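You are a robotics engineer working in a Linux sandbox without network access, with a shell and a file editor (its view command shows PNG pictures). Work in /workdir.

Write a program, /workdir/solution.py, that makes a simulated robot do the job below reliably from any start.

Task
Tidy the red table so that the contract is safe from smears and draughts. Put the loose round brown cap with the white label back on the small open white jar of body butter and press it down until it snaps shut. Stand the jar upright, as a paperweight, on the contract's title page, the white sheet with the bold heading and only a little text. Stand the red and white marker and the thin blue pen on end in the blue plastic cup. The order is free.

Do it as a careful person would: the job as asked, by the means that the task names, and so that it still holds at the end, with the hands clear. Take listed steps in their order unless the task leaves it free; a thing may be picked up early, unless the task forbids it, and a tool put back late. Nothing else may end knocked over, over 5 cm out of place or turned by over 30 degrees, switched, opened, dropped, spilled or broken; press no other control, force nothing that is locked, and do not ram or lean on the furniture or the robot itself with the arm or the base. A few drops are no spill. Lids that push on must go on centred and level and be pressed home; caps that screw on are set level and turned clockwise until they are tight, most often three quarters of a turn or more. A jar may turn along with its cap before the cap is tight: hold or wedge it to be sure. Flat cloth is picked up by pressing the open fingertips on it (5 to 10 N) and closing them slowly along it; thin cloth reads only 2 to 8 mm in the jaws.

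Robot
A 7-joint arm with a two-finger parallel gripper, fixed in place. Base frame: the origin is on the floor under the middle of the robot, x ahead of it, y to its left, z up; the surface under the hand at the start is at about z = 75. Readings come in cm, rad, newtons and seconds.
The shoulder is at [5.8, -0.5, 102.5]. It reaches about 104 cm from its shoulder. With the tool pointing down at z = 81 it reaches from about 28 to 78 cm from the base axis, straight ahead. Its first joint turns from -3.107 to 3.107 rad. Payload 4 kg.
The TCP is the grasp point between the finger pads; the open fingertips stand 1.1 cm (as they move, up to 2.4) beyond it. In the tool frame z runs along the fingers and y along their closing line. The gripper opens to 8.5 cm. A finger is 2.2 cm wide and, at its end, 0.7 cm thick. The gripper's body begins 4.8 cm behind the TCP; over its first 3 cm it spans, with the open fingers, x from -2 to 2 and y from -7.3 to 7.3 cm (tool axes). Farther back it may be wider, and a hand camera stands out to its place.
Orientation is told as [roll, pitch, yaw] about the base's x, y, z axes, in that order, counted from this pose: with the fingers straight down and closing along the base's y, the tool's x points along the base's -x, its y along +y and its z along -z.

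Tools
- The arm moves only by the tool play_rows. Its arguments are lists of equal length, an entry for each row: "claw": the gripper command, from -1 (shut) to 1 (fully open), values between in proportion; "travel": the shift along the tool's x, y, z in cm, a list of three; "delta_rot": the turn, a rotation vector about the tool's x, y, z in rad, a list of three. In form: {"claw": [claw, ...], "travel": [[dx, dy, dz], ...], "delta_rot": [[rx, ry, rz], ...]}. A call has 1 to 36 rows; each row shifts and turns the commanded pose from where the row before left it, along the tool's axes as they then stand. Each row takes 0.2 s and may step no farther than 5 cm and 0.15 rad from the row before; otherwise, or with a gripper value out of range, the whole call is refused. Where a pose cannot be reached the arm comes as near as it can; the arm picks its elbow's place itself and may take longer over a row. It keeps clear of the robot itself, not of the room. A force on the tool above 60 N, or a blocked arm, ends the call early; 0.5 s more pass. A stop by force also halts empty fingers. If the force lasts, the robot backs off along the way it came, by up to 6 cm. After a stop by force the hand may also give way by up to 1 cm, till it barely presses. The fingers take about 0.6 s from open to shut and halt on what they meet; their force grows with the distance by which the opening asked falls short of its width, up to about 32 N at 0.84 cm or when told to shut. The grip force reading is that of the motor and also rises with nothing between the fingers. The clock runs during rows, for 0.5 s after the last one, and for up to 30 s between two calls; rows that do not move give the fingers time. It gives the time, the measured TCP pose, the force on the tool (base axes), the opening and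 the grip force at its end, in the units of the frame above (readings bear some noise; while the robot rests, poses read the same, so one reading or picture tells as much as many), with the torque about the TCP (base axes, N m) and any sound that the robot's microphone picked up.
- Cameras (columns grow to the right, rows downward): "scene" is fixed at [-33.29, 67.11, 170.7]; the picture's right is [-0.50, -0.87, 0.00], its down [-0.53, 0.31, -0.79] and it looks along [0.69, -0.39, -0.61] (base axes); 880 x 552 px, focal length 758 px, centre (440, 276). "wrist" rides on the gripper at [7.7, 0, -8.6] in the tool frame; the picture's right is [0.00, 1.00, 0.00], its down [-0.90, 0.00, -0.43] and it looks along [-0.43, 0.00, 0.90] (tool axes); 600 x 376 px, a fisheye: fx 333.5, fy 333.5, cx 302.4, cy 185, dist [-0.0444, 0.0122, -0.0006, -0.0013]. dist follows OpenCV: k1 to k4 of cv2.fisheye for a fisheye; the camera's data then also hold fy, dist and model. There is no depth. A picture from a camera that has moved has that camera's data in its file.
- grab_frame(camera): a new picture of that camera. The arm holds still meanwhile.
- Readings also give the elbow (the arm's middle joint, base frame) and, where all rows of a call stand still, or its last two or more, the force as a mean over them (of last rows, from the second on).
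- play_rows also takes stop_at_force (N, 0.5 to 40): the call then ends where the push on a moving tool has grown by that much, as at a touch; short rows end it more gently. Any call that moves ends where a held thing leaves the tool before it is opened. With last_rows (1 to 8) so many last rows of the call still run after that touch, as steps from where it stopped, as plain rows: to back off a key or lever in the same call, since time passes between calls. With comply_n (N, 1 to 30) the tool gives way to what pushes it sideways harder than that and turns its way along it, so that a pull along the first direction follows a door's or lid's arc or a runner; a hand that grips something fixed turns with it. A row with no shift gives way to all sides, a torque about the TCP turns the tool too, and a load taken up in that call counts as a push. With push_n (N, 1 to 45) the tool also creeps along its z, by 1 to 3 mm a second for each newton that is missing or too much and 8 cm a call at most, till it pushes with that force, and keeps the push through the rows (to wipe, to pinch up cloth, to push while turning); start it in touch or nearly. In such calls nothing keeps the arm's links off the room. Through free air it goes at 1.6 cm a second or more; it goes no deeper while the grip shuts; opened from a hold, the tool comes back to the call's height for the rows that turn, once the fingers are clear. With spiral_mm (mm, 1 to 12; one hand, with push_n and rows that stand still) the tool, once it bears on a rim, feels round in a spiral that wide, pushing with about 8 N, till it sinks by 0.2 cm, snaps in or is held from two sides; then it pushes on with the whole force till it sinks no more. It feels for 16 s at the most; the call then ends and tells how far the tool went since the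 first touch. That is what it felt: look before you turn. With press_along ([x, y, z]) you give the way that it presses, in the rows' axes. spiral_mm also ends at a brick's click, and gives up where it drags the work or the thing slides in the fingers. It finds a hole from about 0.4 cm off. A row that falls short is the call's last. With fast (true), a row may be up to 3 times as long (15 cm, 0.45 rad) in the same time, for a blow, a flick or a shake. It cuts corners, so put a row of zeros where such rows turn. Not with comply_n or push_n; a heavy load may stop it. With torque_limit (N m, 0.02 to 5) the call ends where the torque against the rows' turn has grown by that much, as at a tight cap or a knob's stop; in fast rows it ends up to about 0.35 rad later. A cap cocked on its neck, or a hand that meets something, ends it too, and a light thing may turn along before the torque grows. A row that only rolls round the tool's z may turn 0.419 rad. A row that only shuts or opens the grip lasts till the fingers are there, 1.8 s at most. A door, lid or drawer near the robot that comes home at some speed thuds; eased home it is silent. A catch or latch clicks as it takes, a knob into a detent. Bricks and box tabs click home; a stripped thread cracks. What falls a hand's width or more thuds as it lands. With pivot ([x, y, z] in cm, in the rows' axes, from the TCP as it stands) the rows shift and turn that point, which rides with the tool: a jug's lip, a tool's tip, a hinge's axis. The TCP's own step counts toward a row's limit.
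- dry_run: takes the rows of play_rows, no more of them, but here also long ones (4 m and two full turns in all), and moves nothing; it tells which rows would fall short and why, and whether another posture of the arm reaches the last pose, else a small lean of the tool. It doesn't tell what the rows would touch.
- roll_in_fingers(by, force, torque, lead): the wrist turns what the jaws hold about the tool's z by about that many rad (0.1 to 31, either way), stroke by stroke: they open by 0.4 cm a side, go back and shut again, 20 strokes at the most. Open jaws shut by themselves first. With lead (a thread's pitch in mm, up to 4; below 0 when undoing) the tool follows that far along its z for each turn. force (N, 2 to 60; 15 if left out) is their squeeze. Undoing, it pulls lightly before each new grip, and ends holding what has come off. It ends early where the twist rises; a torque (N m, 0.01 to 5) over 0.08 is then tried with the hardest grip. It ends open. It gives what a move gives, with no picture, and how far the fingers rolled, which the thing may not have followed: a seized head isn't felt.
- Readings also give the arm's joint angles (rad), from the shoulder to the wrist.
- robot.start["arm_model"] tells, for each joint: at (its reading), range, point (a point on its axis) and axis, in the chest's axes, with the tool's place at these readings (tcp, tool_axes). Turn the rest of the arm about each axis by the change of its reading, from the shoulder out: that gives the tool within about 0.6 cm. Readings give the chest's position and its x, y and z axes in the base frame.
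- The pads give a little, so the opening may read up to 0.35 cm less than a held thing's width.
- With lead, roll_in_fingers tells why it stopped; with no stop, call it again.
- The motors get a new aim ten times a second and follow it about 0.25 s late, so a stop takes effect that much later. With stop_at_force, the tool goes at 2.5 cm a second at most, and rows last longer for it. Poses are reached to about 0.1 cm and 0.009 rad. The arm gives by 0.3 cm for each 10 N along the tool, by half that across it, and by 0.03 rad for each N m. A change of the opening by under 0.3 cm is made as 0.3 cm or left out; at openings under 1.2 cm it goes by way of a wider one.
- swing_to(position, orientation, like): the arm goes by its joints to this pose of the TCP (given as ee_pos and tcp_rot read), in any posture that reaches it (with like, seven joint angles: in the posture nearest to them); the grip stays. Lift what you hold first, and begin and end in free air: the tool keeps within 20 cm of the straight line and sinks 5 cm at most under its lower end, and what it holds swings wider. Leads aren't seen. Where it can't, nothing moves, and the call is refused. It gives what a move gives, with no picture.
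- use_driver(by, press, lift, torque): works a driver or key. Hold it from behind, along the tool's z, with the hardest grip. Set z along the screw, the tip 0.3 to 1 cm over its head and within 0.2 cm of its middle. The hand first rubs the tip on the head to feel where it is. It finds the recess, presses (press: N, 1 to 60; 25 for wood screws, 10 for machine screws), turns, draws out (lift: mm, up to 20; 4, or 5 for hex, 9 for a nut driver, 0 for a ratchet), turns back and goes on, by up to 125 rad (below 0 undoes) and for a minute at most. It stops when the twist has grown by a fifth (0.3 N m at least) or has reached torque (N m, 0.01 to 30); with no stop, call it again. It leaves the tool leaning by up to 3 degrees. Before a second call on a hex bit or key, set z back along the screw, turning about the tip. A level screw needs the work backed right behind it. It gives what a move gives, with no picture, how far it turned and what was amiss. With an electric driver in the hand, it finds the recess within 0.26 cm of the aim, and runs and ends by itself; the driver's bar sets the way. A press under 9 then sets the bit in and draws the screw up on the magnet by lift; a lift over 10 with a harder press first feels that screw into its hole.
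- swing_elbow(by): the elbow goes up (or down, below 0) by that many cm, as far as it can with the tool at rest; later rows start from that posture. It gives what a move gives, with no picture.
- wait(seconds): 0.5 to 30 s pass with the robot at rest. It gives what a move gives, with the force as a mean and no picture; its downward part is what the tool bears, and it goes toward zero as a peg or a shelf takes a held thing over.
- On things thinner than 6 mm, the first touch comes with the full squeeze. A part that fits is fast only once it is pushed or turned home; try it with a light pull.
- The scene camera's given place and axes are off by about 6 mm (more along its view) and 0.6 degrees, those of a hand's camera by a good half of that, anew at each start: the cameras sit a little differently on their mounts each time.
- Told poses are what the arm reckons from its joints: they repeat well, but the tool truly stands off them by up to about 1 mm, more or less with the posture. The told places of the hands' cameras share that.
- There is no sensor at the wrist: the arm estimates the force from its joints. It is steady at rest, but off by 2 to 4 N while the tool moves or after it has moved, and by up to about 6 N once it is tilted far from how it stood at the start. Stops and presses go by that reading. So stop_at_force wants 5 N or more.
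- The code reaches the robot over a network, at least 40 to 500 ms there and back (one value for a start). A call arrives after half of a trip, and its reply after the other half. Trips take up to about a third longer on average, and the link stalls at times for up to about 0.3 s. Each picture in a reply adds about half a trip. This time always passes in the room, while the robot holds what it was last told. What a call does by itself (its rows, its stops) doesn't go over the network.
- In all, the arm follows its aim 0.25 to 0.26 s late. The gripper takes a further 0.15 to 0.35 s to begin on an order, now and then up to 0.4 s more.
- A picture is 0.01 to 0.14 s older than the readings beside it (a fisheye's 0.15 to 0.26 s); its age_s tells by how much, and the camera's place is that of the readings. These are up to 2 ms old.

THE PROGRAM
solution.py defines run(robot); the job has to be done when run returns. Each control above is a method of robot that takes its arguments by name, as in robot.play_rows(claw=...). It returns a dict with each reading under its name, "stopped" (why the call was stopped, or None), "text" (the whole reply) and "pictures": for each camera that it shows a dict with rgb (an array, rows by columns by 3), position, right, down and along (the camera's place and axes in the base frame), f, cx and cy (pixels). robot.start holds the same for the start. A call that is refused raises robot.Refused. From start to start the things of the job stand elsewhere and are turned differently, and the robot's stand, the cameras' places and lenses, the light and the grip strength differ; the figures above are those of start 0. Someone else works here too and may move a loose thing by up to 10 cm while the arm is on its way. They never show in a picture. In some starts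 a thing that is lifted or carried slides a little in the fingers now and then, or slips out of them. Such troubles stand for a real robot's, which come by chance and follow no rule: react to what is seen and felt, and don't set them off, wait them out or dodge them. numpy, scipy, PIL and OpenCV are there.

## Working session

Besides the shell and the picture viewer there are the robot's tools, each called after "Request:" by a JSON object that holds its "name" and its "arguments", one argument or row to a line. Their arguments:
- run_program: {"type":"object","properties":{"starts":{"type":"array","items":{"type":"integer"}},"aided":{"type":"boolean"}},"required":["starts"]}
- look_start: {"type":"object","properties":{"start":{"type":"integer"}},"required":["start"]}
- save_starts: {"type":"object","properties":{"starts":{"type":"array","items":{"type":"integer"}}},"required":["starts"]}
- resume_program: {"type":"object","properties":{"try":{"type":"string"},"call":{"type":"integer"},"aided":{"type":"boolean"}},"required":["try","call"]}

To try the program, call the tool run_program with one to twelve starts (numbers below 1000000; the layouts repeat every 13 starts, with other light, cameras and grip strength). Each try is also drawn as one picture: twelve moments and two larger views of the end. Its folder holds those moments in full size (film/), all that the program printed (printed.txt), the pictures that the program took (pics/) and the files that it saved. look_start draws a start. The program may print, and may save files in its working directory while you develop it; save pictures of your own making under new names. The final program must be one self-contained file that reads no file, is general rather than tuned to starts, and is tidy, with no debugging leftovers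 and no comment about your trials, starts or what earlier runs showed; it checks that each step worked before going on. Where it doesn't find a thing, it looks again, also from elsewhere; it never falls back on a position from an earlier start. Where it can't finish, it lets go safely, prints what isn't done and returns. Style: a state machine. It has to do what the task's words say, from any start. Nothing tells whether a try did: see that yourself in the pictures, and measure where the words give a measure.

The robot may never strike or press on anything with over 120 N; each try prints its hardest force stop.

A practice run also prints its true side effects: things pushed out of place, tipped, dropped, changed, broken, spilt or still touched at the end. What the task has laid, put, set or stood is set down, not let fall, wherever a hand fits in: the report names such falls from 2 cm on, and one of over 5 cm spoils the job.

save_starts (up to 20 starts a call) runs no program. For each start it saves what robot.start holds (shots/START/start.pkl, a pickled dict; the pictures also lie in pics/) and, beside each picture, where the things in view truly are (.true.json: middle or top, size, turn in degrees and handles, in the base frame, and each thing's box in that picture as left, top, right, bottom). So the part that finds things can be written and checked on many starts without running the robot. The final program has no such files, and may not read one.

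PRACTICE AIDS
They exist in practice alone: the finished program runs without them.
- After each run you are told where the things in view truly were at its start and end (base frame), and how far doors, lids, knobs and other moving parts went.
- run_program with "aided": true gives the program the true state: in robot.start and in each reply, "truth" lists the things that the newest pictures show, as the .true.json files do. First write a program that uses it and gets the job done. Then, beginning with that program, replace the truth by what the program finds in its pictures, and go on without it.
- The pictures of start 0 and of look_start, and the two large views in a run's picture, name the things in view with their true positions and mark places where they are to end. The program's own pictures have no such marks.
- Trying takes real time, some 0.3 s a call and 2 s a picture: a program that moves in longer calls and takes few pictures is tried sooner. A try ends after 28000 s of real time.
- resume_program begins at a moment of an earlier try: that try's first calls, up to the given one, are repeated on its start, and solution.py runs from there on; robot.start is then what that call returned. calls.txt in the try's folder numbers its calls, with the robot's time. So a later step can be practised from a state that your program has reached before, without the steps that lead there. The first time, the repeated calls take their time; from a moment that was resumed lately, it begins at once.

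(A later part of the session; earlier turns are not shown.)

```bash
cd /workdir; cat src/d_plan.py src/e_hand.py
```

```text
# ---------------------------------------------------------------------------------- planning

# `anchor` is the held thing's own point in the tool frame (a cap's top, a pen's foot), `load` is
# the thing as balls in that frame, and `width` is what the shut fingers should read.  A grip
# that is `makeshift` serves only to lay a pen somewhere better.
Grip = namedtuple("Grip", "place axes opening width lean anchor load makeshift", defaults=[False])
Insertion = namedtuple("Insertion", "facing axes entry seat")

AZIMUTHS = np.radians(np.arange(-180, 180, 15))
MOST_STRAIN = 60.0
HOVER = 9.0
PEN_LEAN, PEN_PLAY = 0.3, 1.0       # the fingers' lean toward a pen's foot, and their play on either side of it
CAP_RISE = 4.49                     # how much higher the cap lies loose on the jar than on the table
JAR_LOOK = (6.5, 5.0)               # from how far behind and above its seat the jar is looked at
CUP_LOOK = (8.0, 35.0)              # from how far behind and how high the cup is looked at


def pen_balls(name, foot, way):
    size = PENS[name]
    spots = foot + np.outer(np.linspace(size.radius, size.length - size.radius, 14), way)
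    return np.column_stack([spots, np.full(len(spots), size.radius)])


def cup_camera(cup, facing):
    return at_height(cup.place, CUP_LOOK[1]) - CUP_LOOK[0] * heading(facing)


class Planner:
    """Chooses grips and ways by their strain: nearness to the clutter and to the joint limits."""

    def __init__(self, arm, clutter, variety=0.0):
        self.arm, self.clutter, self.variety = arm, clutter, variety

    def reach_strain(self, place, axes):
        room = self.arm.room(place, axes)
        return np.where(room > 0.04, 14 * (0.5 - room) ** 2, np.inf)

    def strain(self, places, axes, opening, clutter):
        return sum(clutter.crowding(place, axes, hand_balls(opening)) + self.reach_strain(place, axes) / len(places)
                   for place in places)

    def best(self, strain, what):
        """The least strained choice; after failures some chance is mixed in, so that tries differ."""
        choice = int(np.argmin(strain + self.variety * np.random.default_rng().random(len(strain))))
        if not strain[choice] < MOST_STRAIN:
            raise Trouble(f"there is no room or reach to {what}")
        return choice

    def turn_strain(self, place, azimuth):
        return 0.15 * wrap(azimuth - self.arm.azimuth(place)) ** 2

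    # ---- the cap and the jar, both held by the cap's rim

    def round_strain(self, top, azimuth, lean, depth, names):
        """The strain of holding a cap whose top is at `top`, with the TCP `depth` before that."""
        axes = tool_axes(azimuth, lean)
        place = top + axes[..., 2] * depth[..., None] - 0.4 * UP
        strain = self.strain([place, place + 5 * UP], axes, FULL_OPEN, self.clutter.but(*names))
        return strain + self.turn_strain(place, azimuth), place, axes

    def round_grip(self, name, found, goal, leans):
        """A grip on the cap, loose or on the jar, with which it can also be brought to `goal`."""
        top = at_height(found.place, PATTERNS[name].height)
        lean, azimuth = combinations(leans, AZIMUTHS)
        fingertips = (0.35 - 1.1 * np.sin(lean)) / np.cos(lean) if name == "cap" else np.full_like(lean, 1.5)
        depth = fingertips - finger_reach(2 * CAP_RADIUS)
        strain, places, axes = self.round_strain(top, azimuth, lean, depth, [name])
        later = self.round_strain(goal, azimuth, lean, depth, [name, "open jar"])[0].reshape(len(leans), -1).min(1)
        k = self.best(strain + np.repeat(later + 0.7 * np.arange(len(leans)), len(AZIMUTHS)), f"take the {name}")
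        below = [0.45] if name == "cap" else [0.45, 2.5, SHUT_JAR_HEIGHT - 0.5]
        spots = np.vstack([circle(top - drop * UP, CAP_RADIUS - 0.5, 10) for drop in below])
        load = np.column_stack([(spots - places[k]) @ axes[k], np.full(len(spots), 0.5)])
        return Grip(places[k], axes[k], FULL_OPEN, 2 * CAP_RADIUS, lean[k], (top - places[k]) @ axes[k], load)

    def round_pose(self, grip, top, behind=0.0):
        """The pose that brings the held cap's top to `top`, with room for a halt that far behind it."""
        axes = tool_axes(AZIMUTHS, grip.lean)
        places = top - axes @ grip.anchor
        halts = places + 5 * UP - behind * heading(AZIMUTHS)
        strain = self.strain([places, places + 5 * UP, halts], axes, FULL_OPEN, self.clutter.but("open jar"))
        k = self.best(strain + self.turn_strain(places, AZIMUTHS), "set it down")
        return places[k], axes[k]

    def tops(self):
        """The clutter's heights with the known things drawn in."""
        tops = self.clutter.heights.copy()
        for x, y, radius, _, high in itertools.chain(*self.clutter.posts.values()):
            tops = np.maximum(tops, high * (np.hypot(FLOOR_PLAN.x - x, FLOOR_PLAN.y - y) < radius + 0.3))
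        return tops

    def free_spot(self, near):
        """A place on the bare table near this one with room for the hand."""
        room = ndimage.distance_transform_edt((self.tops() == 0) & self.clutter.ground, FLOOR_PLAN.step)
        reach = np.hypot(FLOOR_PLAN.x - self.arm.shoulder[0], FLOOR_PLAN.y - self.arm.shoulder[1])
        way = np.hypot(FLOOR_PLAN.x - near[0], FLOOR_PLAN.y - near[1])
        cell = np.unravel_index(np.argmax(np.minimum(room, 10) - 0.1 * way - np.abs(reach - 50).clip(14)), room.shape)
        return at_height(FLOOR_PLAN.place(cell), 0)

    def low_way(self, start, goal):
        """Places from start to goal that lead round the taller things."""
        disc = cv2.getStructuringElement(cv2.MORPH_ELLIPSE, (25, 25))
        toll = 1 + 0.6 * np.clip(cv2.dilate(self.tops(), disc) - 2, 0, None)
        toll += 5 * (np.hypot(FLOOR_PLAN.x - self.arm.shoulder[0], FLOOR_PLAN.y - self.arm.shoulder[1]) < 32)
        toll += 3 * ~cv2.erode(self.clutter.table.astype(np.uint8), disc).astype(bool)
        toll = cv2.blur(toll, (5, 5))[::2, ::2]
        index = np.arange(toll.size).reshape(toll.shape)
        links = [(index[:-1], index[1:], 1), (index[:, :-1], index[:, 1:], 1),
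                 (index[:-1, :-1], index[1:, 1:], 2 ** 0.5), (index[:-1, 1:], index[1:, :-1], 2 ** 0.5)]
        here, there, length = (np.concatenate([np.broadcast_to(link[k], link[0].shape).ravel() for link in links])
                               for k in range(3))
        graph = coo_matrix((length * (toll.flat[here] + toll.flat[there]), (here, there)), (toll.size,) * 2)
        first, last = (np.ravel_multi_index((FLOOR_PLAN.cell(p) / 2).round().astype(int), toll.shape, mode="clip")
                       for p in (start, goal))
        onward = dijkstra(graph, directed=False, indices=last, return_predecessors=True)[1]
        cells = [first]
        while cells[-1] != last:
            cells.append(onward[cells[-1]])
        way = FLOOR_PLAN.place(2 * np.column_stack(np.unravel_index(cells, toll.shape)))
        return np.vstack([start[:2], ndimage.uniform_filter1d(way, 5, axis=0, mode="nearest")[2:-2:2], goal[:2]])

    def carriage(self, grip, start, goal, lowest):
        """Poses that carry a level load from pose to pose, as low as is safe but not under `lowest`."""
        way = self.low_way(start[0], goal[0])
        turns = [wrap(azimuth_of(axes[:, 0]) - self.arm.azimuth(place)) for place, axes in (start, goal)]
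        count = max(len(way), int(abs(turns[1] - turns[0]) / 0.15) + 2)
        way = np.column_stack([np.interp(np.linspace(1, len(way), count), np.arange(len(way)) + 1, c) for c in way.T])
        places = np.column_stack([way, np.full(count, lowest)])
        axes = tool_axes(self.arm.azimuth(places) + np.linspace(*turns, count), grip.lean)
        balls = np.vstack([hand_balls(grip.width), grip.load])
        for _ in range(16):
            places[:, 2] += self.clutter.gaps(places, axes, balls).min(-1) < 0.9
        places[:, 2] = ndimage.maximum_filter1d(places[:, 2], 3)
        if self.arm.room(places, axes).min() < 0:
            raise Trouble("the way for the load is out of reach")
        return list(zip(places, axes))

    # ---- the pens, stood up with the cap down: that end is the heavier, and its clip spoils a grip

    def pen_poses(self, name, middle, angle, length, lean, tilt, facing):
        """Poses that grip a lying pen `length` from its foot, the foot's place and the poses' strain."""
        size, way = PENS[name], heading(angle)
        axes = turn(way * tilt[:, None]) @ tool_axes(facing, -lean)
        foot = middle + size.radius * UP + way * size.length / 2
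        opening = 2 * (size.radius + PEN_PLAY)
        corner = 0.95 * np.abs(np.sin(lean)) + (opening / 2 + 0.3) * np.abs(np.sin(tilt))
        depth = (size.radius - corner) / -axes[:, 2, 2] - finger_reach(opening)
        places = foot - way * length[:, None] + axes[..., 2] * depth[:, None]
        strain = self.strain([places, places + 4 * UP, places + HOVER * UP], axes, opening, self.clutter.but(name))
        return places, axes, foot, strain + 10 * np.abs(tilt) + self.turn_strain(places, facing)

    def pen_grip(self, name, found, cup):
        """A grip near the plain end, with the camera behind that; or else a makeshift one."""
        size = PENS[name]
        tilts = size.radius * np.array([0, -0.17, 0.17, -0.34, 0.34])
        proper = combinations(size.length - np.array([3.2, 2.2, 4.4]), [PEN_LEAN, 0.2, 0.38], tilts[:3], [np.pi], [0])
        others = combinations(np.linspace(7.0, size.length - 2, 4), [0, -0.25, 0.25], tilts, [np.pi, 0], [1])
        length, lean, tilt, facing, makeshift = np.hstack([proper, others])
        angle = np.full_like(length, found.angle)
        places, axes, feet, strain = self.pen_poses(name, found.place, angle, length, lean, tilt, angle + facing)
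        strain += np.where(makeshift, 3 + 2 * self.variety + 0.15 * np.abs(length - size.length / 2) + np.abs(lean),
                           4 * np.abs(lean - PEN_LEAN) + 0.3 * np.abs(length - length[0]))
        while True:
            k = self.best(strain, f"take the {name}")
            anchor = (feet[k] - places[k]) @ axes[k]
            grip = Grip(places[k], axes[k], 2 * (size.radius + PEN_PLAY), 2 * size.radius, lean[k], anchor,
                        pen_balls(name, anchor, -heading(found.angle) @ axes[k]), bool(makeshift[k]))
            if grip.makeshift or self.insertions(name, grip, cup)[0].min() < MOST_STRAIN:
                return grip
            strain[(lean == lean[k]) & (length == length[k])] = np.inf

    def lay_pose(self, name, grip):
        """The pose that lays the held pen on a free spot, turned so that it is easy to take again."""
        spot, middle = self.free_spot(grip.place), grip.load[:, :3].mean(0)
        axes = about(2, AZIMUTHS) @ grip.axes
        places = (spot - axes @ middle) * [1, 1, 0] + grip.place[2] * UP
        angle, alike = azimuth_of(axes @ (grip.anchor - middle)), np.ones_like(AZIMUTHS)
        strain = self.pen_poses(name, spot, angle, (PENS[name].length - 3.2) * alike, PEN_LEAN * alike, 0 * alike,
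                                angle + np.pi)[3]
        strain += self.strain([places, places + HOVER * UP], axes, grip.opening, self.clutter)
        k = self.best(strain + self.turn_strain(places, azimuth_of(axes[..., 0])), f"lay the {name} down")
        return places[k], axes[k]

    def insertions(self, name, grip, cup, facings=AZIMUTHS):
        """Ways for the held pen into the cup, to stand there leaning a little on the rim, and their strain."""
        radius = PENS[name].radius
        facing, aside, slant = combinations(facings, [0, -0.8, 0.8, -1.6, 1.6, -2.3, 2.3], [0.16, 0.11])
        outward = heading(facing + aside)
        axes = turn(np.cross(UP, outward) * slant[:, None]) @ tool_axes(facing, np.pi / 2 - grip.lean)
        foot = CUP_MOUTH - radius - 0.08 - (CUP_HEIGHT - CUP_FLOOR) * np.tan(slant)
        seat = at_height(cup.place, CUP_FLOOR) + outward * foot[:, None] - axes @ grip.anchor
        entry = seat - outward * (foot[:, None] - 0.7) + (CUP_HEIGHT - CUP_FLOOR + 1.2) * UP
        look_axes = tool_axes(facing, CAMERA_LEAN)
        look = cup_camera(cup, facing) - look_axes @ CAMERA_IN_TOOL
        others = self.clutter.but(name)
        strain = self.strain([entry, seat, seat - 5 * axes[..., 2]], axes, 2 * radius + 1.4, others)
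        between = turn(Rotation.from_matrix(axes @ look_axes.swapaxes(-1, -2)).as_rotvec() / 2) @ look_axes
        for place, pose in (((look + entry) / 2, between), (entry, axes), ((entry + seat) / 2, axes), (seat, axes)):
            strain += 3 * (np.clip(0.8 - others.but("cup").gaps(place, pose, grip.load), 0, None) ** 2).sum(-1)
        strain += self.reach_strain(look, look_axes) + self.reach_strain((look + entry) / 2, between)
        strain += self.turn_strain(seat, facing)
        wrist_bend = np.abs(self.arm.joints(seat, axes, 0.0)[0][:, 5])
        strain += 0.5 * np.abs(np.abs(aside) - 0.8) + 8 * (0.16 - slant) + 6 * np.clip(0.4 - wrist_bend, 0, None)
        return strain, Insertion(facing, axes, entry, seat)

    def insertion(self, name, grip, cup, facings=AZIMUTHS):
        strain, ways = self.insertions(name, grip, cup, facings)
        k = self.best(strain, f"stand the {name} in the cup")
        return Insertion(*(part[k] for part in ways))

# ---------------------------------------------------------------------------------- motion

NO_LOAD = np.zeros((0, 4))
WIDTH_PLAY = 0.38


class Hand:
    """The robot's controls in terms of poses in the base frame."""

    def __init__(self, robot):
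        self.robot, self.arm = robot, Arm(robot.start)
        self.claw, self.heard = 1.0, ""
        self.optics = Optics()
        self.load, self.load_width = NO_LOAD, None
        self.note(robot.start)

    def note(self, reply):
        self.place = np.array(reply["ee_pos"], float)
        self.axes = Rotation.from_euler("xyz", reply["tcp_rot"]).as_matrix() @ POINTING_DOWN
        self.joints = np.array(reply["joint angles"], float)
        self.opening = reply["gripper_width"]
        self.stopped = bool(reply.get("stopped"))
        self.heard += str(reply.get("heard") or "")

    def balls(self):
        return np.vstack([hand_balls(self.opening), self.load])

    def look(self):
        self.note(self.robot.wait(seconds=0.5))             # a picture is a little older than its pose
        return View(self.robot.grab_frame(camera="wrist")["pictures"]["wrist"], self.opening, self.optics)

    def play(self, shifts, turns, **options):
        self.note(self.robot.play_rows(claw=[self.claw] * len(shifts), travel=np.asarray(shifts).tolist(),
                                       delta_rot=np.asarray(turns).tolist(), **options))

    def stay(self, rows=3, **options):
        self.play(np.zeros((rows, 3)), np.zeros((rows, 3)), **options)

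    def open_to(self, opening):
        self.claw = float(np.clip(2 * opening / FULL_OPEN - 1, -1, 1))
        self.stay()

    def grasp(self, grip):
        self.open_to(0.0)
        if abs(self.opening - grip.width) > WIDTH_PLAY:
            raise Trouble(f"the fingers shut to {self.opening:.1f} cm, not to about {grip.width:.1f}")
        self.load, self.load_width = grip.load, grip.width

    def keeps_load(self):
        return self.load_width is None or abs(self.opening - self.load_width) < WIDTH_PLAY

    def release(self, opening):
        self.load, self.load_width = NO_LOAD, None
        self.open_to(min(self.opening + 0.4, opening))
        self.open_to(opening)

    def follow(self, poses, step=3.0, **options):
        """Go through the poses in straight lines; tells whether that ended without a stop."""
        rows, place, axes = [], self.place, self.axes
        for next_place, next_axes in poses:
            shift, spin = next_place - place, rotvec_of(axes.T @ next_axes)
            count = int(max(np.linalg.norm(shift) / step, np.linalg.norm(spin) / 0.1)) + 1
            rows += [(place + shift * k / count, axes @ turn(spin * k / count)) for k in range(1, count + 1)]
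            place, axes = next_place, next_axes
        for first in range(0, len(rows), 36):
            part = [(self.place, self.axes)] + rows[first:first + 36]
            steps = [(a[1].T @ (b[0] - a[0]), rotvec_of(a[1].T @ b[1])) for a, b in zip(part, part[1:])]
            self.play(*zip(*steps), **options)
            if not self.keeps_load():
                raise Trouble("the thing slipped out of the fingers")
            if self.stopped:
                return False
            if np.linalg.norm(self.place - part[-1][0]) > 2.0 or turn_between(self.axes, part[-1][1]) > 0.08:
                raise Trouble("the arm fell short of a pose")
        return True

    def move(self, place, axes=None, step=3.0, **options):
        axes = self.axes if axes is None else axes
        for tolerance in (0.3, 0.8):
            if not self.follow([(place, axes)], step, **options):
                raise Trouble("the hand was stopped on its way")
            if np.linalg.norm(self.place - place) < tolerance:
                return
        raise Trouble("the arm fell short of a pose")

    def set_down(self, place, slack=0.5):
        """Lower the hand to where it should touch, and feel for that; tells by how much higher it did."""
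        self.follow([(place + slack * UP, self.axes)], 0.5, stop_at_force=8)
        for _ in range(3):
            if self.follow([(place - 1.4 * UP, self.axes)], 0.12, stop_at_force=5):
                raise Trouble("nothing was felt under the hand")
            if self.place[2] - place[2] < slack:
                break
        return self.place[2] - place[2]

    def press(self, forces, deepest):
        """Push down, harder and harder, until a snap is heard or the hand sinks to that level; then ease off."""
        down = (-UP @ self.axes).tolist()
        for force in forces:
            if "snap" not in self.heard and self.place[2] > deepest:
                self.stay(5, push_n=force, press_along=down)
        self.stay(7, push_n=2, press_along=down)
        return "snap" in self.heard

    def rise_to(self, level):
        if self.place[2] < level - 0.5:
            self.move(self.arm.drawn_in(np.array([*self.place[:2], level]), self.axes))

    def travel(self, place, axes, clutter):
        """Go to a pose in free air by the joints, as low as the clutter allows."""
        for level in min(self.place[2], place[2]) + np.array([0, 5, 10, 16, 23, 30]):
            self.rise_to(level)
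            over = self.arm.drawn_in(np.array([*place[:2], level]), axes) if level > place[2] else place
            route = np.linspace(self.joints, self.arm.posture(over, axes), 24)
            if clutter.gaps(*self.arm.pose(route), self.balls(), table=True).min() > 3.0:
                break
        else:
            raise Trouble("there is no free way for the arm")
        places, turns = self.arm.pose(route)
        places[-1], turns[-1] = over, axes
        legs = int(np.abs(route[-1] - route[0])[:6].max() / 1.0) + 1
        for leg in np.array_split(np.arange(len(route)), legs):
            if not self.swing(places[leg[-1]], turns[leg[-1]], route[leg[-1]]):
                self.follow(zip(places[leg], turns[leg]))
            if self.stopped or not self.keeps_load():
                raise Trouble("the arm was stopped or lost its load on the way")
        if np.linalg.norm(place - self.place) > 0.3:
            self.move(place, axes)

    def swing(self, place, axes, posture):
        """Tells whether the robot took the order."""
        angles = Rotation.from_matrix(axes @ POINTING_DOWN).as_euler("xyz")
        try:
            self.note(self.robot.swing_to(position=place.tolist(), orientation=angles.tolist(), like=posture.tolist()))
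        except self.robot.Refused:
            return False
        return True

    def view_from(self, camera, azimuth, clutter):
        """A picture straight down from this place of the camera."""
        axes = tool_axes(azimuth, CAMERA_LEAN)
        self.travel(self.arm.drawn_in(camera - axes @ CAMERA_IN_TOOL, axes), axes, clutter)
        return self.look()
```

```bash
cd /workdir; cat src/f_job.py; cat dev/mk.sh dev/spy.py dev/data.py dev/tr.sh dev/ed.py
```

```text
# ---------------------------------------------------------------------------------- the job

class State(Enum):
    CALIBRATE = auto()
    SURVEY = auto()
    SEARCH = auto()
    CHOOSE = auto()
    TAKE_CAP = auto()
    FIT_CAP = auto()
    PRESS_CAP = auto()
    TAP_CAP = auto()
    TAKE_JAR = auto()
    SET_JAR = auto()
    TAKE_PEN = auto()
    STAND_PEN = auto()
    LAY_PEN = auto()
    RECOVER = auto()
    PUT_ASIDE = auto()
    LET_GO = auto()
    FINISH = auto()
    END = auto()


# Camera stations: reach from the shoulder, azimuth in degrees, height over the table.
SURVEY_STATIONS = [(46, -38, 47), (68, -28, 47), (56, -10, 47), (70, 3, 47), (56, 20, 47), (68, 35, 47),
                   (44, 36, 47), (41, 0, 47)]
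SEARCH_STATIONS = [(38, -55, 36), (58, -45, 36), (72, -14, 36), (74, 18, 36), (60, 45, 38), (34, 45, 36),
                   (50, 8, 34), (34, -15, 36)]
GOALS = {"cap": "the cap is not snapped onto the jar", "jar": "the jar does not stand on the title page",
         "marker": "the marker does not stand in the cup", "pen": "the pen does not stand in the cup"}
MOST_TRIES, MOST_SEARCHES, MOST_SETBACKS, MOST_TROUBLES = 7, 3, 3, 30


class Job:
    """One method for each state; each returns the next state, or raises Trouble."""

    def __init__(self, robot):
        self.hand = Hand(robot)
        self.arm = self.hand.arm
        self.clutter = Clutter.unseen()
        self.views, self.things = [], {}
        self.goal = self.grip = None
        self.snapped = False
        self.tries, self.searches, self.setbacks, self.troubles = Counter(), 0, 0, 0

    def run(self):
        state = State.CALIBRATE
        while state is not State.END:
            try:
                state = getattr(self, state.name.lower())()
            except (Trouble, ValueError, self.hand.robot.Refused) as trouble:
                print(f"{state.name}: {trouble}")
                self.troubles += 1
                state = State.RECOVER if self.troubles < MOST_TROUBLES + MOST_SETBACKS + 3 else State.FINISH

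    @property
    def planner(self):
        return Planner(self.arm, self.clutter, variety=1.5 * max(self.tries[self.goal] - 1, 0))

    # ---- looking

    def tour(self, stations):
        views = []
        for reach, degrees, height in stations:
            azimuth = np.radians(degrees)
            camera = at_height(self.arm.shoulder + reach * heading(azimuth), height)
            views.append(self.hand.view_from(camera, azimuth, self.clutter))
        return views

    def calibrate(self):
        self.views = self.tour(SURVEY_STATIONS)
        camera = at_height(self.arm.shoulder + 47 * heading(-0.17), 27)
        near = [self.hand.view_from(camera, azimuth, self.clutter) for azimuth in (-2.45, -0.95, 0.65, 2.15)]
        self.hand.optics = calibrate(self.views + near)
        return State.CHOOSE

    def survey(self):
        self.views = self.tour(SURVEY_STATIONS)
        return State.CHOOSE

    def search(self):
        self.searches += 1
        self.views = self.tour([(reach + 2 * self.searches, degrees, height) for reach, degrees, height in SEARCH_STATIONS])
        return State.CHOOSE

    def take_stock(self):
        views = self.views
        things = {name: find(views, name) for name in ("page", "cup", "shut jar")}
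        if not things["shut jar"]:
            things.update({name: find(views, name) for name in ("open jar", "cap")})
        for name in PENS:
            standing = things["cup"] and search_standing(views, name, things["cup"])
            things[name] = standing if standing and standing.score > STANDING_SURE else find(views, name)
        self.things = {name: found for name, found in things.items() if found}
        self.clutter = Clutter.seen_in(views, self.things)
        self.snapped &= "open jar" not in self.things or "cap" not in self.things

    def undone(self):
        jar, page = self.things.get("shut jar"), self.things.get("page")
        done = {"cap": jar and self.snapped, "jar": jar and page and gap_between(jar.place, page.place) < 4.0,
                **{name: isinstance(self.things.get(name), Standing) for name in PENS}}
        return [goal for goal in GOALS if not done[goal]]

    def choose(self):
        self.take_stock()
        needs = {"cap": {"shut jar"} if "shut jar" in self.things else {"cap", "open jar"},
                 "jar": {"shut jar", "page"}, **{name: {name, "cup"} for name in PENS}}
        goals = [goal for goal in self.undone() if self.tries[goal] < MOST_TRIES and (goal != "jar" or self.snapped)]
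        for goal in goals if self.troubles < MOST_TROUBLES else []:
            if needs[goal] <= set(self.things):
                self.goal, self.setbacks = goal, 0
                self.tries[goal] += 1
                return {"cap": State.TAKE_CAP, "jar": State.TAKE_JAR}.get(goal, State.TAKE_PEN)
            if self.searches < MOST_SEARCHES:
                return State.SEARCH
        return State.FINISH

    def note(self, name, found):
        self.things[name] = found
        self.clutter.posts[name] = posts_of(name, found)

    def sight(self, view, name):
        """The thing in this view, near where it was seen last."""
        found = find([view], name, square(self.things[name].place, 12))
        if found and name in RIMS:
            rim = rim_of(view, name, found.place)
            if rim.share > 0.6 and abs(rim.radius - RIMS[name]) < 0.15:
                found = found._replace(place=at_height(rim.centre, 0))
        return found

    def look_down_on(self, name):
        """Renew a thing's place from straight above it."""
        misses = 0
        for _ in range(5):
            place, aside = self.things[name].place, (0, -7, 7)[misses % 3]
            azimuth = self.arm.azimuth(place) + (1.2 if gap_between(place, self.arm.shoulder) < 40 else 0.0)
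            camera = at_height(place, 28 + abs(aside)) + [0, aside, 0]
            found = self.sight(self.hand.view_from(camera, azimuth, self.clutter), name)
            misses = 0 if found else misses + 1
            if found:
                self.note(name, found)
                if gap_between(found.place, place) < 2.5:
                    return
        raise Trouble(f"the {name} is not where it was seen")

    # ---- taking

    def take(self, name, plan):
        """Grasp a thing, after a last look from just above it has shown that it is still in place."""
        hand = self.hand
        for _ in range(3):
            self.look_down_on(name)
            known = self.things[name]
            grip = plan(known)
            hand.open_to(grip.opening)
            above = self.arm.drawn_in(grip.place + HOVER * UP, grip.axes)
            hand.travel(above, grip.axes, self.clutter)
            hand.move(grip.place + 3.4 * UP, grip.axes, stop_at_force=10)
            view = hand.look()
            seen = name in RIMS and self.sight(view, name)
            if gap_between(seen.place, known.place) < 0.6 if seen else not is_gone(view, name, known):
                break
            hand.move(above)
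            hand.open_to(FULL_OPEN)
            self.note(name, seen or known)
        else:
            raise Trouble(f"the {name} was not seen between the fingers")
        if name in PENS:
            if hand.set_down(grip.place) > 0.5:
                raise Trouble(f"the fingers met something beside the {name}")
            hand.move(hand.place + 0.15 * UP)
            if abs(grip.axes[2, 1]) > 0.05:                 # tilted fingers get deeper when they are nearly shut
                hand.open_to(grip.width + 0.55)
                hand.set_down(hand.place - 0.4 * UP, 0.4)
                hand.move(hand.place + 0.06 * UP)
        else:
            hand.move(grip.place, step=0.5, stop_at_force=8)
        self.grip = grip._replace(place=hand.place, anchor=grip.anchor + (grip.place - hand.place) @ grip.axes * [1, 0, 1])
        hand.grasp(self.grip)
        self.clutter = self.clutter.but(name)

    def carry(self, pose, lowest):
        """Carry the cap or the jar to above a pose, with the TCP no lower than `lowest`."""
        hand = self.hand
        poses = self.planner.carriage(self.grip, (hand.place, hand.axes), pose, lowest)
        hand.move(poses[0][0], step=1.0)
        if not hand.follow(poses[1:]):
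            raise Trouble("the hand was stopped on its way")

    def leave(self, opening):
        """Let go and draw the fingers back along themselves."""
        hand = self.hand
        hand.release(opening)
        hand.move(hand.place - 5 * hand.axes[:, 2], step=1.0)
        hand.rise_to(hand.place[2] + 8)
        hand.open_to(FULL_OPEN)

    # ---- the cap

    def take_cap(self):
        """Take the cap off the table, or off the jar if it lies loose on that."""
        name, jar = ("shut jar", "shut jar") if "shut jar" in self.things else ("cap", "open jar")
        seat = at_height(self.things[jar].place, CAP_RISE + CAP_HEIGHT)
        self.take(name, lambda found: self.planner.round_grip(name, found, seat, [0.0, 0.1, 0.2]))
        self.note("open jar", self.things[jar])
        return State.FIT_CAP

    def label_in_hand(self, view):
        """Where the middle of the held cap's top is; the cap has to lie level."""
        top = self.hand.place + self.hand.axes @ self.grip.anchor
        found = find([view], "cap", square(top, 2.0), top[2] - TABLE)
        label = found and rim_of(view, "cap", found.place, top[2] - TABLE)
        if not label or label.share < 0.5 or label.oval > 0.08:
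            raise Trouble("the cap does not lie level in the fingers")
        view.hide(circle(label.centre, CAP_RADIUS + 0.2))
        return view.place + (label.centre - view.place) * LABEL_RADIUS / label.radius

    def fit_cap(self):
        hand = self.hand
        for _ in range(3):
            known = self.things["open jar"]
            seat, axes = self.planner.round_pose(self.grip, at_height(known.place, CAP_RISE + CAP_HEIGHT), JAR_LOOK[0])
            self.carry((seat - JAR_LOOK[0] * heading(azimuth_of(axes[:, 0])), axes), seat[2] + 1.5)
            hand.rise_to(seat[2] + JAR_LOOK[1])
            view = hand.look()
            label = self.label_in_hand(view)
            jar = self.sight(view, "open jar")
            if not jar:
                raise Trouble("the jar is not where it was seen")
            self.note("open jar", jar)
            if gap_between(jar.place, known.place) < 1.5:
                break
        else:
            raise Trouble("the jar does not stay in its place")
        seat = hand.place + at_height(jar.place, CAP_RISE + CAP_HEIGHT) - label
        hand.move(np.array([*seat[:2], hand.place[2]]))
        hand.heard = ""
        if abs(hand.set_down(seat, 0.8)) > 0.8:
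            raise Trouble("the cap did not come to lie on the jar")
        return State.PRESS_CAP

    def press_cap(self):
        """Press the cap home as it is held; if it slides in the fingers, press with their tips."""
        hand = self.hand
        deepest = hand.place[2] - 1.0
        self.snapped = hand.press((14, 19, 25), deepest)
        if not self.snapped and hand.place[2] > deepest:
            raise Trouble("the cap did not snap")
        self.leave(FULL_OPEN)
        return State.SURVEY if self.snapped else State.TAP_CAP

    def tap_cap(self):
        hand = self.hand
        hand.open_to(0.0)
        top = at_height(self.things["open jar"].place, CAP_RISE + CAP_HEIGHT)
        touch = top - hand.axes[:, 2] * finger_reach(0.0)
        hand.move(np.array([*touch[:2], hand.place[2]]))
        self.snapped = abs(hand.set_down(touch, 0.8)) < 0.8 and hand.press((15, 22, 30), touch[2] - 1.0)
        self.leave(0.0)
        return State.SURVEY

    # ---- the jar

    def take_jar(self):
        top = at_height(self.things["page"].place, SHUT_JAR_HEIGHT)
        self.take("shut jar", lambda found: self.planner.round_grip("shut jar", found, top, [0.35, 0.5, 0.2, 0.65]))
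        return State.SET_JAR

    def set_jar(self):
        place, axes = self.planner.round_pose(self.grip, at_height(self.things["page"].place, SHUT_JAR_HEIGHT + 0.1))
        self.carry((place, axes), place[2] + 3.1)
        if self.hand.set_down(place, 0.8) > 0.8:
            raise Trouble("the jar did not come to stand on the page")
        self.leave(FULL_OPEN)
        return State.SURVEY

    # ---- the pens

    def take_pen(self):
        self.take(self.goal, lambda found: self.planner.pen_grip(self.goal, found, self.things["cup"]))
        self.hand.move(self.hand.place + 3 * UP, step=1.0)
        self.hand.rise_to(self.grip.place[2] + HOVER)
        return State.LAY_PEN if self.grip.makeshift else State.STAND_PEN

    def lay_pen(self):
        hand = self.hand
        place, axes = self.planner.lay_pose(self.goal, self.grip)
        hand.travel(self.arm.drawn_in(place + HOVER * UP, axes), axes, self.clutter)
        hand.move(place + 4 * UP)
        hand.set_down(place - 0.1 * UP, 0.8)
        self.leave(self.grip.opening)
        return State.SURVEY

    def follow_pen(self, view):
        """Allow for a pen that has shifted in the fingers."""
        held = held_pen(view, self.goal, self.hand.place, self.hand.axes, self.grip)
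        if held.score > 0.45 and np.linalg.norm(held.foot - self.grip.anchor) > 0.6:
            self.hand.load = pen_balls(self.goal, held.foot, held.way)
            self.grip = self.grip._replace(anchor=held.foot, lean=-np.arcsin(held.way[2]), load=self.hand.load)

    def stand_pen(self):
        hand, name = self.hand, self.goal
        for _ in range(3):
            known = self.things["cup"]
            facing = self.planner.insertion(name, self.grip, known).facing
            view = hand.view_from(cup_camera(known, facing), facing, self.clutter)
            self.follow_pen(view)
            cup = self.sight(view, "cup")
            if not cup:
                raise Trouble("the cup is not where it was seen")
            self.note("cup", cup)
            for other, found in self.things.items():
                if isinstance(found, Standing):
                    self.note(other, found._replace(foot=found.foot + cup.place - known.place))
            if gap_between(cup.place, known.place) < 2.0:
                break
        else:
            raise Trouble("the cup does not stay in its place")
        way = self.planner.insertion(name, self.grip, cup, [facing])
        hand.move(way.entry, way.axes, step=1.5)
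        if abs(hand.set_down(way.seat, 0.6)) > 0.6:
            raise Trouble(f"the {name} did not come to stand on the cup's floor")
        self.leave(self.grip.width + 1.4)
        return State.SURVEY

    # ---- setbacks and the end

    def put_aside(self):
        """Set the held cap or jar on a free spot; the height at which it touches tells which it is."""
        hand = self.hand
        hand.move(hand.place + 1.5 * UP)
        place, axes = self.planner.round_pose(self.grip, at_height(self.planner.free_spot(hand.place), CAP_HEIGHT))
        self.carry((place, axes), place[2] + CAP_RISE + 3)
        hand.move(place + (CAP_RISE + 1.2) * UP)
        self.snapped = hand.set_down(place, CAP_RISE + 1.0) > CAP_RISE - 1.0
        self.leave(FULL_OPEN)
        return State.SURVEY

    def recover(self):
        hand = self.hand
        hand.stay()
        if hand.load_width and hand.opening > 0.4:
            hand.load_width = hand.opening
            self.setbacks += 1
            if self.setbacks > MOST_SETBACKS:
                return State.LET_GO
            if self.goal not in PENS:
                return State.PUT_ASIDE
            hand.rise_to(TABLE + 24)
            return State.LAY_PEN
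        hand.release(min(hand.opening + 1.5, FULL_OPEN))
        hand.rise_to(TABLE + 22)
        hand.open_to(FULL_OPEN)
        return State.SURVEY

    def let_go(self):
        """The last resort: lower the load straight down till it touches, and leave it there."""
        hand = self.hand
        hand.load_width = None
        hand.follow([(at_height(hand.place, 1.0), hand.axes)], 0.4, stop_at_force=7)
        self.leave(min(hand.opening + 1.5, FULL_OPEN))
        return State.SURVEY

    def finish(self):
        for goal in self.undone():
            print("Not done:", GOALS[goal])
        return State.END


def run(robot):
    Job(robot).run()
#!/bin/bash
cd /workdir; bash dev/build.sh
if [ "$1" = final ]; then cp dev/sol.py solution.py; else cat dev/sol.py dev/spy.py > solution.py; fi
python3 -m pyflakes dev/sol.py 2>/dev/null; python3 -c "import ast;ast.parse(open('solution.py').read())"; wc -l dev/sol.py


# ======================================================================= development only
import pickle, traceback, time as _time
_NAMES = {'cap': 'jar cap', 'shut jar': 'jar cap', 'open jar': 'body butter jar', 'cup': 'plastic cup', 'marker': 'marker pen', 'pen': 'pen', 'page': 'title contract sheet'}
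_T = []; _R = []
def trace(*a): _T.append(' '.join(str(x) for x in a))
def print(*a, **k):
    if ':' in str(a[0]) and 'Not' not in str(a[0]): trace('\n'.join(_R[-3:]))
    trace('!!', *a); __import__('builtins').print(*a, **k)
class Spy:
    def __init__(s, robot):
        s.robot = robot; s.start = robot.start; s.Refused = robot.Refused; s.log = []; s.truth = {}; s.last = robot.start; s.job = None; s.tag = ''; s.n = 0
        s.take(robot.start)
    def take(s, r):
        for t in r.get('truth', []) or []: s.truth[t['name']] = t
        if 'ee_pos' in r: s.last = r
    def __getattr__(s, n):
        def call(**k):
            s.n += 1
            try: r = getattr(s.robot, n)(**k)
            except s.Refused as e: trace('   refused', s.n, n, str(e)[:80]); raise
            s.take(r)
            if 'ee_pos' in r: _R.append(f"      {s.n} {n} {r['ee_pos']} {r['tcp_rot']} w{r['gripper_width']} g{r['grasp_force']} F{r['wrist_force']} {'travel' in k and np.sum(k['travel'], 0)} {r['text'][-90:] if r.get('stopped') else ''}")
            if r.get('stopped') or r.get('heard') or 'out of reach' in r['text']:
                trace('   call', s.n, r.get('clock'), n, r.get('ee_pos'), 'w', r.get('gripper_width'), 'F', r.get('wrist_force'), str(r.get('stopped'))[8:60], r.get('heard'), 'SHORT' * ('out of reach' in r['text']))
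            if n == 'grab_frame':
                j = s.job; g = j.grip
                pic = dict(r['pictures'][k['camera']]); pic['rgb'] = cv2.imencode('.png', pic['rgb'])[1]
                s.log.append(dict(tag=s.tag, n=s.n, goal=j.goal, pic=pic, ee=s.last['ee_pos'], rot=s.last['tcp_rot'], w=s.last['gripper_width'], truth=dict(s.truth), fresh=[t['name'] for t in r.get('truth', []) or []], grip=tuple(g) if g and j.hand.load_width else None))
            return r
        return call
def run(robot):
    np.set_printoptions(precision=2, suppress=True, linewidth=200)
    spy = Spy(robot); job = spy.job = Job(spy)
    def wrap_state(name):
        f = getattr(job, name)
        def g():
            spy.tag = name; t = _time.process_time()
            r = f()
            if name == 'choose':
                trace('stock', spy.n, spy.last['clock'], ' | '.join(f"{k} {v.score:.2f} " + (f"lean {np.degrees(np.arccos(v.way[2])):.0f}" if isinstance(v, Standing) else str(v.place[:2])) for k, v in job.things.items()), '->', r.name, job.goal)
            if False:
                G = job.grip; trace('  ', name, spy.n, 'w', job.hand.opening, 'lean %.2f' % G.lean, 'anchor', G.anchor, 'az %.0f' % np.degrees(azimuth_of(G.axes[:, 0])), 'tilt %.2f' % G.axes[2, 1])
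            return r
        setattr(job, name, g)
    for st in State:
        if st is not State.END: wrap_state(st.name.lower())
    gr = job.hand.grasp
    def grasp(G):
        try: gr(G)
        finally: trace('  grasp', spy.n, job.goal, 'w', job.hand.opening, 'g', spy.last['grasp_force'], 'z %.2f' % G.place[2], 'lean %.2f' % G.lean, 'anchor', G.anchor, 'az %.0f' % np.degrees(azimuth_of(G.axes[:, 0])), 'tilt %.2f' % G.axes[2, 1], 'MAKESHIFT' if G.makeshift else '')
    job.hand.grasp = grasp
    fp = job.follow_pen
    def follow_pen(v):
        a = job.grip; h = held_pen(v, job.goal, job.hand.place, job.hand.axes, a); fp(v); trace('   held %.2f' % h.score, h.foot - a.anchor, 'USED' * (a is not job.grip))
    job.follow_pen = follow_pen
    sd = job.hand.set_down
    def set_down(*a, **k):
        if spy.tag == 'stand_pen': spy.tag = 'entry'; spy.grab_frame(camera='wrist')
        r = sd(*a, **k); trace('   set_down %.2f' % r); return r
    job.hand.set_down = set_down
    try: job.run()
    except Exception: trace(traceback.format_exc()); print('CRASH', traceback.format_exc().splitlines()[-1])
    print('end', spy.n, spy.last['clock'], 'cpu %.0f' % _time.process_time())
    open('trace.txt', 'w').write('\n'.join(_T) + '\n')
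    pickle.dump(dict(log=spy.log, optics=tuple(job.hand.optics)), open('log.pkl', 'wb'))
import sys, pickle, glob, numpy as np, cv2, subprocess, time
from PIL import Image
sys.path.insert(0,'/workdir/dev')
subprocess.run(['bash','/workdir/dev/build.sh'])
from sol import *
import sol
np.set_printoptions(precision=2,suppress=True,linewidth=160)
RUNS=sorted(glob.glob('/workdir/runs/01[01]_start*'),key=lambda s:s[-3:])
try: MOUNTS=pickle.load(open('/workdir/dev/mounts.pkl','rb'))
except Exception: MOUNTS={}
def load(d):
    L=pickle.load(open(d+'/log.pkl','rb')); m=Optics(*MOUNTS[d]) if d in MOUNTS else Optics()
    for e in L: e['v']=View(e['pic'],e['w'],m)
    return L, L[-1]['truth']
def tagged(L,*t): return [e['v'] for e in L if e['tag'] in t]
def save(ims,cols,name='m',scale=1):
    ims=[np.clip(i,0,255).astype(np.uint8) for i in ims]; ims=[np.dstack([i]*3) if i.ndim==2 else i for i in ims]
    if scale!=1: ims=[cv2.resize(i,None,fx=scale,fy=scale,interpolation=cv2.INTER_AREA if scale<1 else cv2.INTER_CUBIC) for i in ims]
    while len(ims)%cols: ims.append(ims[0]*0)
    Image.fromarray(np.vstack([np.hstack(ims[i:i+cols]) for i in range(0,len(ims),cols)])).save(f'/workdir/pics/{name}.png')
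N={'cap':'jar cap','open jar':'body butter jar','cup':'plastic cup','marker':'marker pen','pen':'pen','page':'title contract sheet'}
OLD=sorted(glob.glob('/workdir/runs/004_start*'))
def signs_at(V,n,place,angle):
    p=PATTERNS[n]; m=Mosaic(V,Grid(square(place,22),0.1),p.height); out=[]
    def mean(l,z):
        c=np.rint(m.grid.cell(place+z@about(2,angle).T)).astype(int); return m.layer(l)[c[:,0],c[:,1]].mean()
    for s in p.signs:
        d=[mean(s.layer,s.zone)-o for o in ([mean(s.layer,z) for z in s.others] or [0])]
        out.append(min(d) if s.full>s.none else max(d))
    return np.array(out)
def false_best(V,n,place,r=None):
    best=None; r=r or (8 if n=='page' else 9 if n in PENS else 3)
    x0,x1,y0,y1=WORK_AREA
    for a in ((x0,place[0]-r,y0,y1),(place[0]+r,x1,y0,y1),(place[0]-r,place[0]+r,y0,place[1]-r),(place[0]-r,place[0]+r,place[1]+r,y1)):
        if a[1]-a[0]>1 and a[3]-a[2]>1:
            f=search(V,n,a)
            if best is None or f.score>best.score: best=f
    return best
def load2(d):
    """Logs of the full program."""
    if not d.startswith('/'): d=glob.glob('/workdir/runs/'+d+'*')[0]
    D=pickle.load(open(d+'/log.pkl','rb')); m=Optics(*D['optics']); L=D['log']
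    for e in L:
        e['pic']['rgb']=cv2.imdecode(e['pic']['rgb'],1); e['v']=View(e['pic'],e['w'],m)
    return L
def lab(e,s=''):
    im=e['pic']['rgb'].copy(); cv2.putText(im,f"{s} {e['tag']} {e['n']} w{e['w']}",(5,25),0,0.8,(255,255,0),2); return im
def pose_of(e): return np.array(e['ee']), Rotation.from_euler('xyz',e['rot']).as_matrix()@POINTING_DOWN
def mid(t): return np.array(t.get('centre') or t.get('middle') or t.get('top'))
#!/bin/bash
for d in "$@"; do echo == $d; sed 's/page [^|]*| //; s/play_rows//; s/in row//; s/[0-9]*: the force on the tool changed.*None/touch/' /workdir/runs/$d/trace.txt | grep -v "touch $" | cut -c1-200; done
def sub(f,a,b):
    f='/workdir/src/'+f if not f.startswith('/') else f
    s=open(f).read(); assert s.count(a)==1,(f,s.count(a),a); open(f,'w').write(s.replace(a,b))
```

```bash
cd /workdir; bash dev/tr.sh 017_start11; cat runs/017_start11/calls.txt | tail -n +1 | awk 'NR>=1' | sed -n '1,5p'; ls runs/017_start11 runs/017_start11/film
```

```text
== 017_start11
stock 41 80.0 cup 0.87 [85.75 24.42] | open jar 1.06 [68.95 14.68] | cap 1.14 [52.22 -1.08] | marker 1.17 [80.65 -8.19] | pen 1.05 [ 51.48 -32.72] -> TAKE_CAP cap
  grasp 52 cap w 7.21 g 20.9 z 76.67 lean 0.00 anchor [0.06 0.   0.75] az -0 tilt 0.00 
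   set_down 0.05
   call 62 134.8  [69.09, 14.7, 81.05] w 7.21 F [-4.0, -1.2, 17.3]  snap 
stock 93 183.2 cup 0.87 [85.82 24.35] | shut jar 1.13 [68.95 14.52] | marker 1.17 [80.65 -8.26] | pen 1.05 [ 51.34 -32.72] -> TAKE_JAR jar
  grasp 103 jar w 7.17 g 20.9 z 79.93 lean 0.35 anchor [ 0.13  0.   -0.35] az 15 tilt 0.00 
   set_down 0.17
stock 137 268.2 cup 0.87 [85.82 24.49] | shut jar 1.11 [66.04 53.68] | marker 1.17 [80.65 -8.26] | pen 1.04 [ 51.48 -32.79] -> TAKE_PEN marker
   set_down 0.37
   set_down 0.18
  grasp 153 marker w 1.68 g 21.4 z 78.28 lean -0.25 anchor [6.74 0.   4.28] az 10 tilt 0.30 MAKESHIFT
   set_down 0.06
stock 189 366.5 cup 0.86 [85.75 24.35] | shut jar 1.11 [66.04 53.68] | marker 1.13 [69.78 -4.29] | pen 1.05 [ 51.41 -32.79] -> TAKE_PEN marker
   set_down 0.33
  grasp 201 marker w 1.68 g 20.6 z 77.83 lean 0.30 anchor [-9.77 -0.    5.04] az 125 tilt 0.00 
   held 0.95 [-0.03  0.    0.06] 
   set_down 0.54
stock 240 470.8 cup 0.64 [86.35 23.98] | shut jar 1.11 [66.04 53.68] | pen 1.04 [ 51.48 -32.72] -> SEARCH marker
stock 264 514.6 cup 0.78 [87.78 26.22] | shut jar 1.12 [66.11 53.75] | pen 1.08 [ 51.34 -32.93] -> SEARCH marker
stock 288 558.1 cup 0.81 [87.78 26.24] | shut jar 1.15 [66.11 53.75] | pen 1.07 [ 51.55 -32.93] -> SEARCH marker
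stock 312 602.4 cup 0.86 [87.78 26.24] | shut jar 1.16 [66.11 53.75] | pen 1.07 [ 51.55 -32.86] -> TAKE_PEN pen
   set_down 0.31
  grasp 324 pen w 0.77 g 21.0 z 77.91 lean 0.30 anchor [-11.59   0.     6.19] az 96 tilt 0.00 
   held 0.70 [-0.37  0.   -0.02] 
   set_down 0.33
stock 364 711.1 cup 0.61 [86.03 23.98] | shut jar 1.12 [66.04 53.68] | pen 0.62 [100.46  34.65] -> TAKE_PEN pen
      370 wait [83.72, 22.69, 98.97] [-0.004, 0.44, -2.794] w8.5 g0.1 F[0.4, 1.7, 1.3] False 
      372 swing_to [85.75, 23.45, 91.99] [0.0, 0.443, -2.852] w8.5 g0.1 F[1.5, 0.8, 1.0] False 
      373 wait [85.74, 23.42, 91.98] [0.0, 0.443, -2.852] w8.5 g0.1 F[1.7, 0.7, 1.0] False 
!! TAKE_PEN: there is no room or reach to take the pen
stock 404 779.7 cup 0.61 [85.91 23.98] | shut jar 1.10 [66.04 53.68] | pen 0.62 [99.28 33.77] -> TAKE_PEN pen
      416 wait [86.0, 22.51, 91.91] [-0.004, 0.438, -2.87] w8.5 g0.1 F[0.4, 2.1, 0.7] False 
      418 swing_to [85.59, 23.92, 91.85] [-0.002, 0.436, -2.853] w8.5 g0.1 F[1.0, 0.9, 1.0] False 
      419 wait [85.59, 23.92, 91.95] [-0.003, 0.438, -2.854] w8.5 g0.1 F[1.1, 1.0, 1.1] False 
!! TAKE_PEN: the pen is not where it was seen
stock 450 855.3 cup 0.62 [86.05 24.05] | shut jar 1.10 [66.11 53.68] | pen 0.61 [99.48 33.81] -> TAKE_PEN pen
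      456 wait [83.75, 22.29, 98.89] [0.0, 0.44, -2.796] w8.5 g0.1 F[1.5, 2.5, 0.1] False 
      458 swing_to [85.64, 23.67, 91.98] [0.002, 0.442, -2.85] w8.5 g0.0 F[1.4, 1.2, 0.6] False 
      459 wait [85.64, 23.63, 91.99] [0.002, 0.442, -2.85] w8.5 g0.1 F[1.6, 1.6, 0.9] False 
!! TAKE_PEN: there is no room or reach to take the pen
stock 490 924.6 cup 0.63 [86.03 24.05] | shut jar 1.10 [66.04 53.68] | pen 0.63 [100.25  34.44] -> TAKE_PEN pen
      502 wait [85.99, 22.44, 91.97] [0.003, 0.438, -2.862] w8.5 g0.1 F[0.8, 1.7, 0.3] False 
      504 swing_to [85.57, 23.86, 91.98] [0.005, 0.438, -2.848] w8.5 g0.1 F[1.6, 0.8, 0.1] False 
      505 wait [85.56, 23.91, 91.99] [0.003, 0.438, -2.848] w8.5 g0.1 F[1.4, 1.1, -0.6] False 
!! TAKE_PEN: the pen is not where it was seen
stock 536 1000.5 cup 0.61 [85.96 24.05] | shut jar 1.11 [66.11 53.68] | pen 0.63 [100.39  34.58] -> TAKE_PEN pen
      542 wait [83.62, 22.72, 98.84] [0.0, 0.442, -2.793] w8.5 g0.0 F[0.2, 1.2, 0.3] False 
      544 swing_to [85.75, 23.41, 92.1] [-0.002, 0.436, -2.852] w8.5 g0.1 F[0.0, 2.2, 0.4] False 
      545 wait [85.73, 23.42, 92.07] [-0.002, 0.436, -2.852] w8.5 g0.0 F[0.1, 2.2, 0.7] False 
!! TAKE_PEN: there is no room or reach to take the pen
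stock 576 1072.2 cup 0.62 [85.96 23.98] | shut jar 1.10 [66.11 53.68] | pen 0.63 [100.46  34.58] -> TAKE_PEN pen
      582 wait [83.68, 22.65, 98.97] [0.002, 0.439, -2.791] w8.5 g0.0 F[1.1, 1.9, 1.9] False 
      584 swing_to [85.72, 23.52, 92.0] [0.0, 0.438, -2.855] w8.5 g0.0 F[1.6, 1.6, 1.0] False 
      585 wait [85.71, 23.54, 91.99] [0.0, 0.438, -2.855] w8.5 g0.0 F[1.6, 1.7, 1.3] False 
!! TAKE_PEN: there is no room or reach to take the pen
stock 616 1146.8 shut jar 1.11 [66.04 53.68] | pen 0.65 [100.18  34.44] -> FINISH pen
!! Not done: the marker does not stand in the cup
!! Not done: the pen does not stand in the cup
!! end 616 1146.8 cpu 134
1 3.3 s swing_to
2 6.8 s swing_to
3 10.3 s swing_to
4 11.7 s wait
5 12.0 s grab_frame
runs/017_start11:
calls.txt
film
film.png
log.pkl
pics
printed.txt
solution.py
trace.txt

runs/017_start11/film:
00_0s.png
01_39s.png
02_96s.png
03_139s.png
04_195s.png
05_280s.png
06_388s.png
07_540s.png
08_745s.png
09_878s.png
10_1025s.png
11_1147s.png
```

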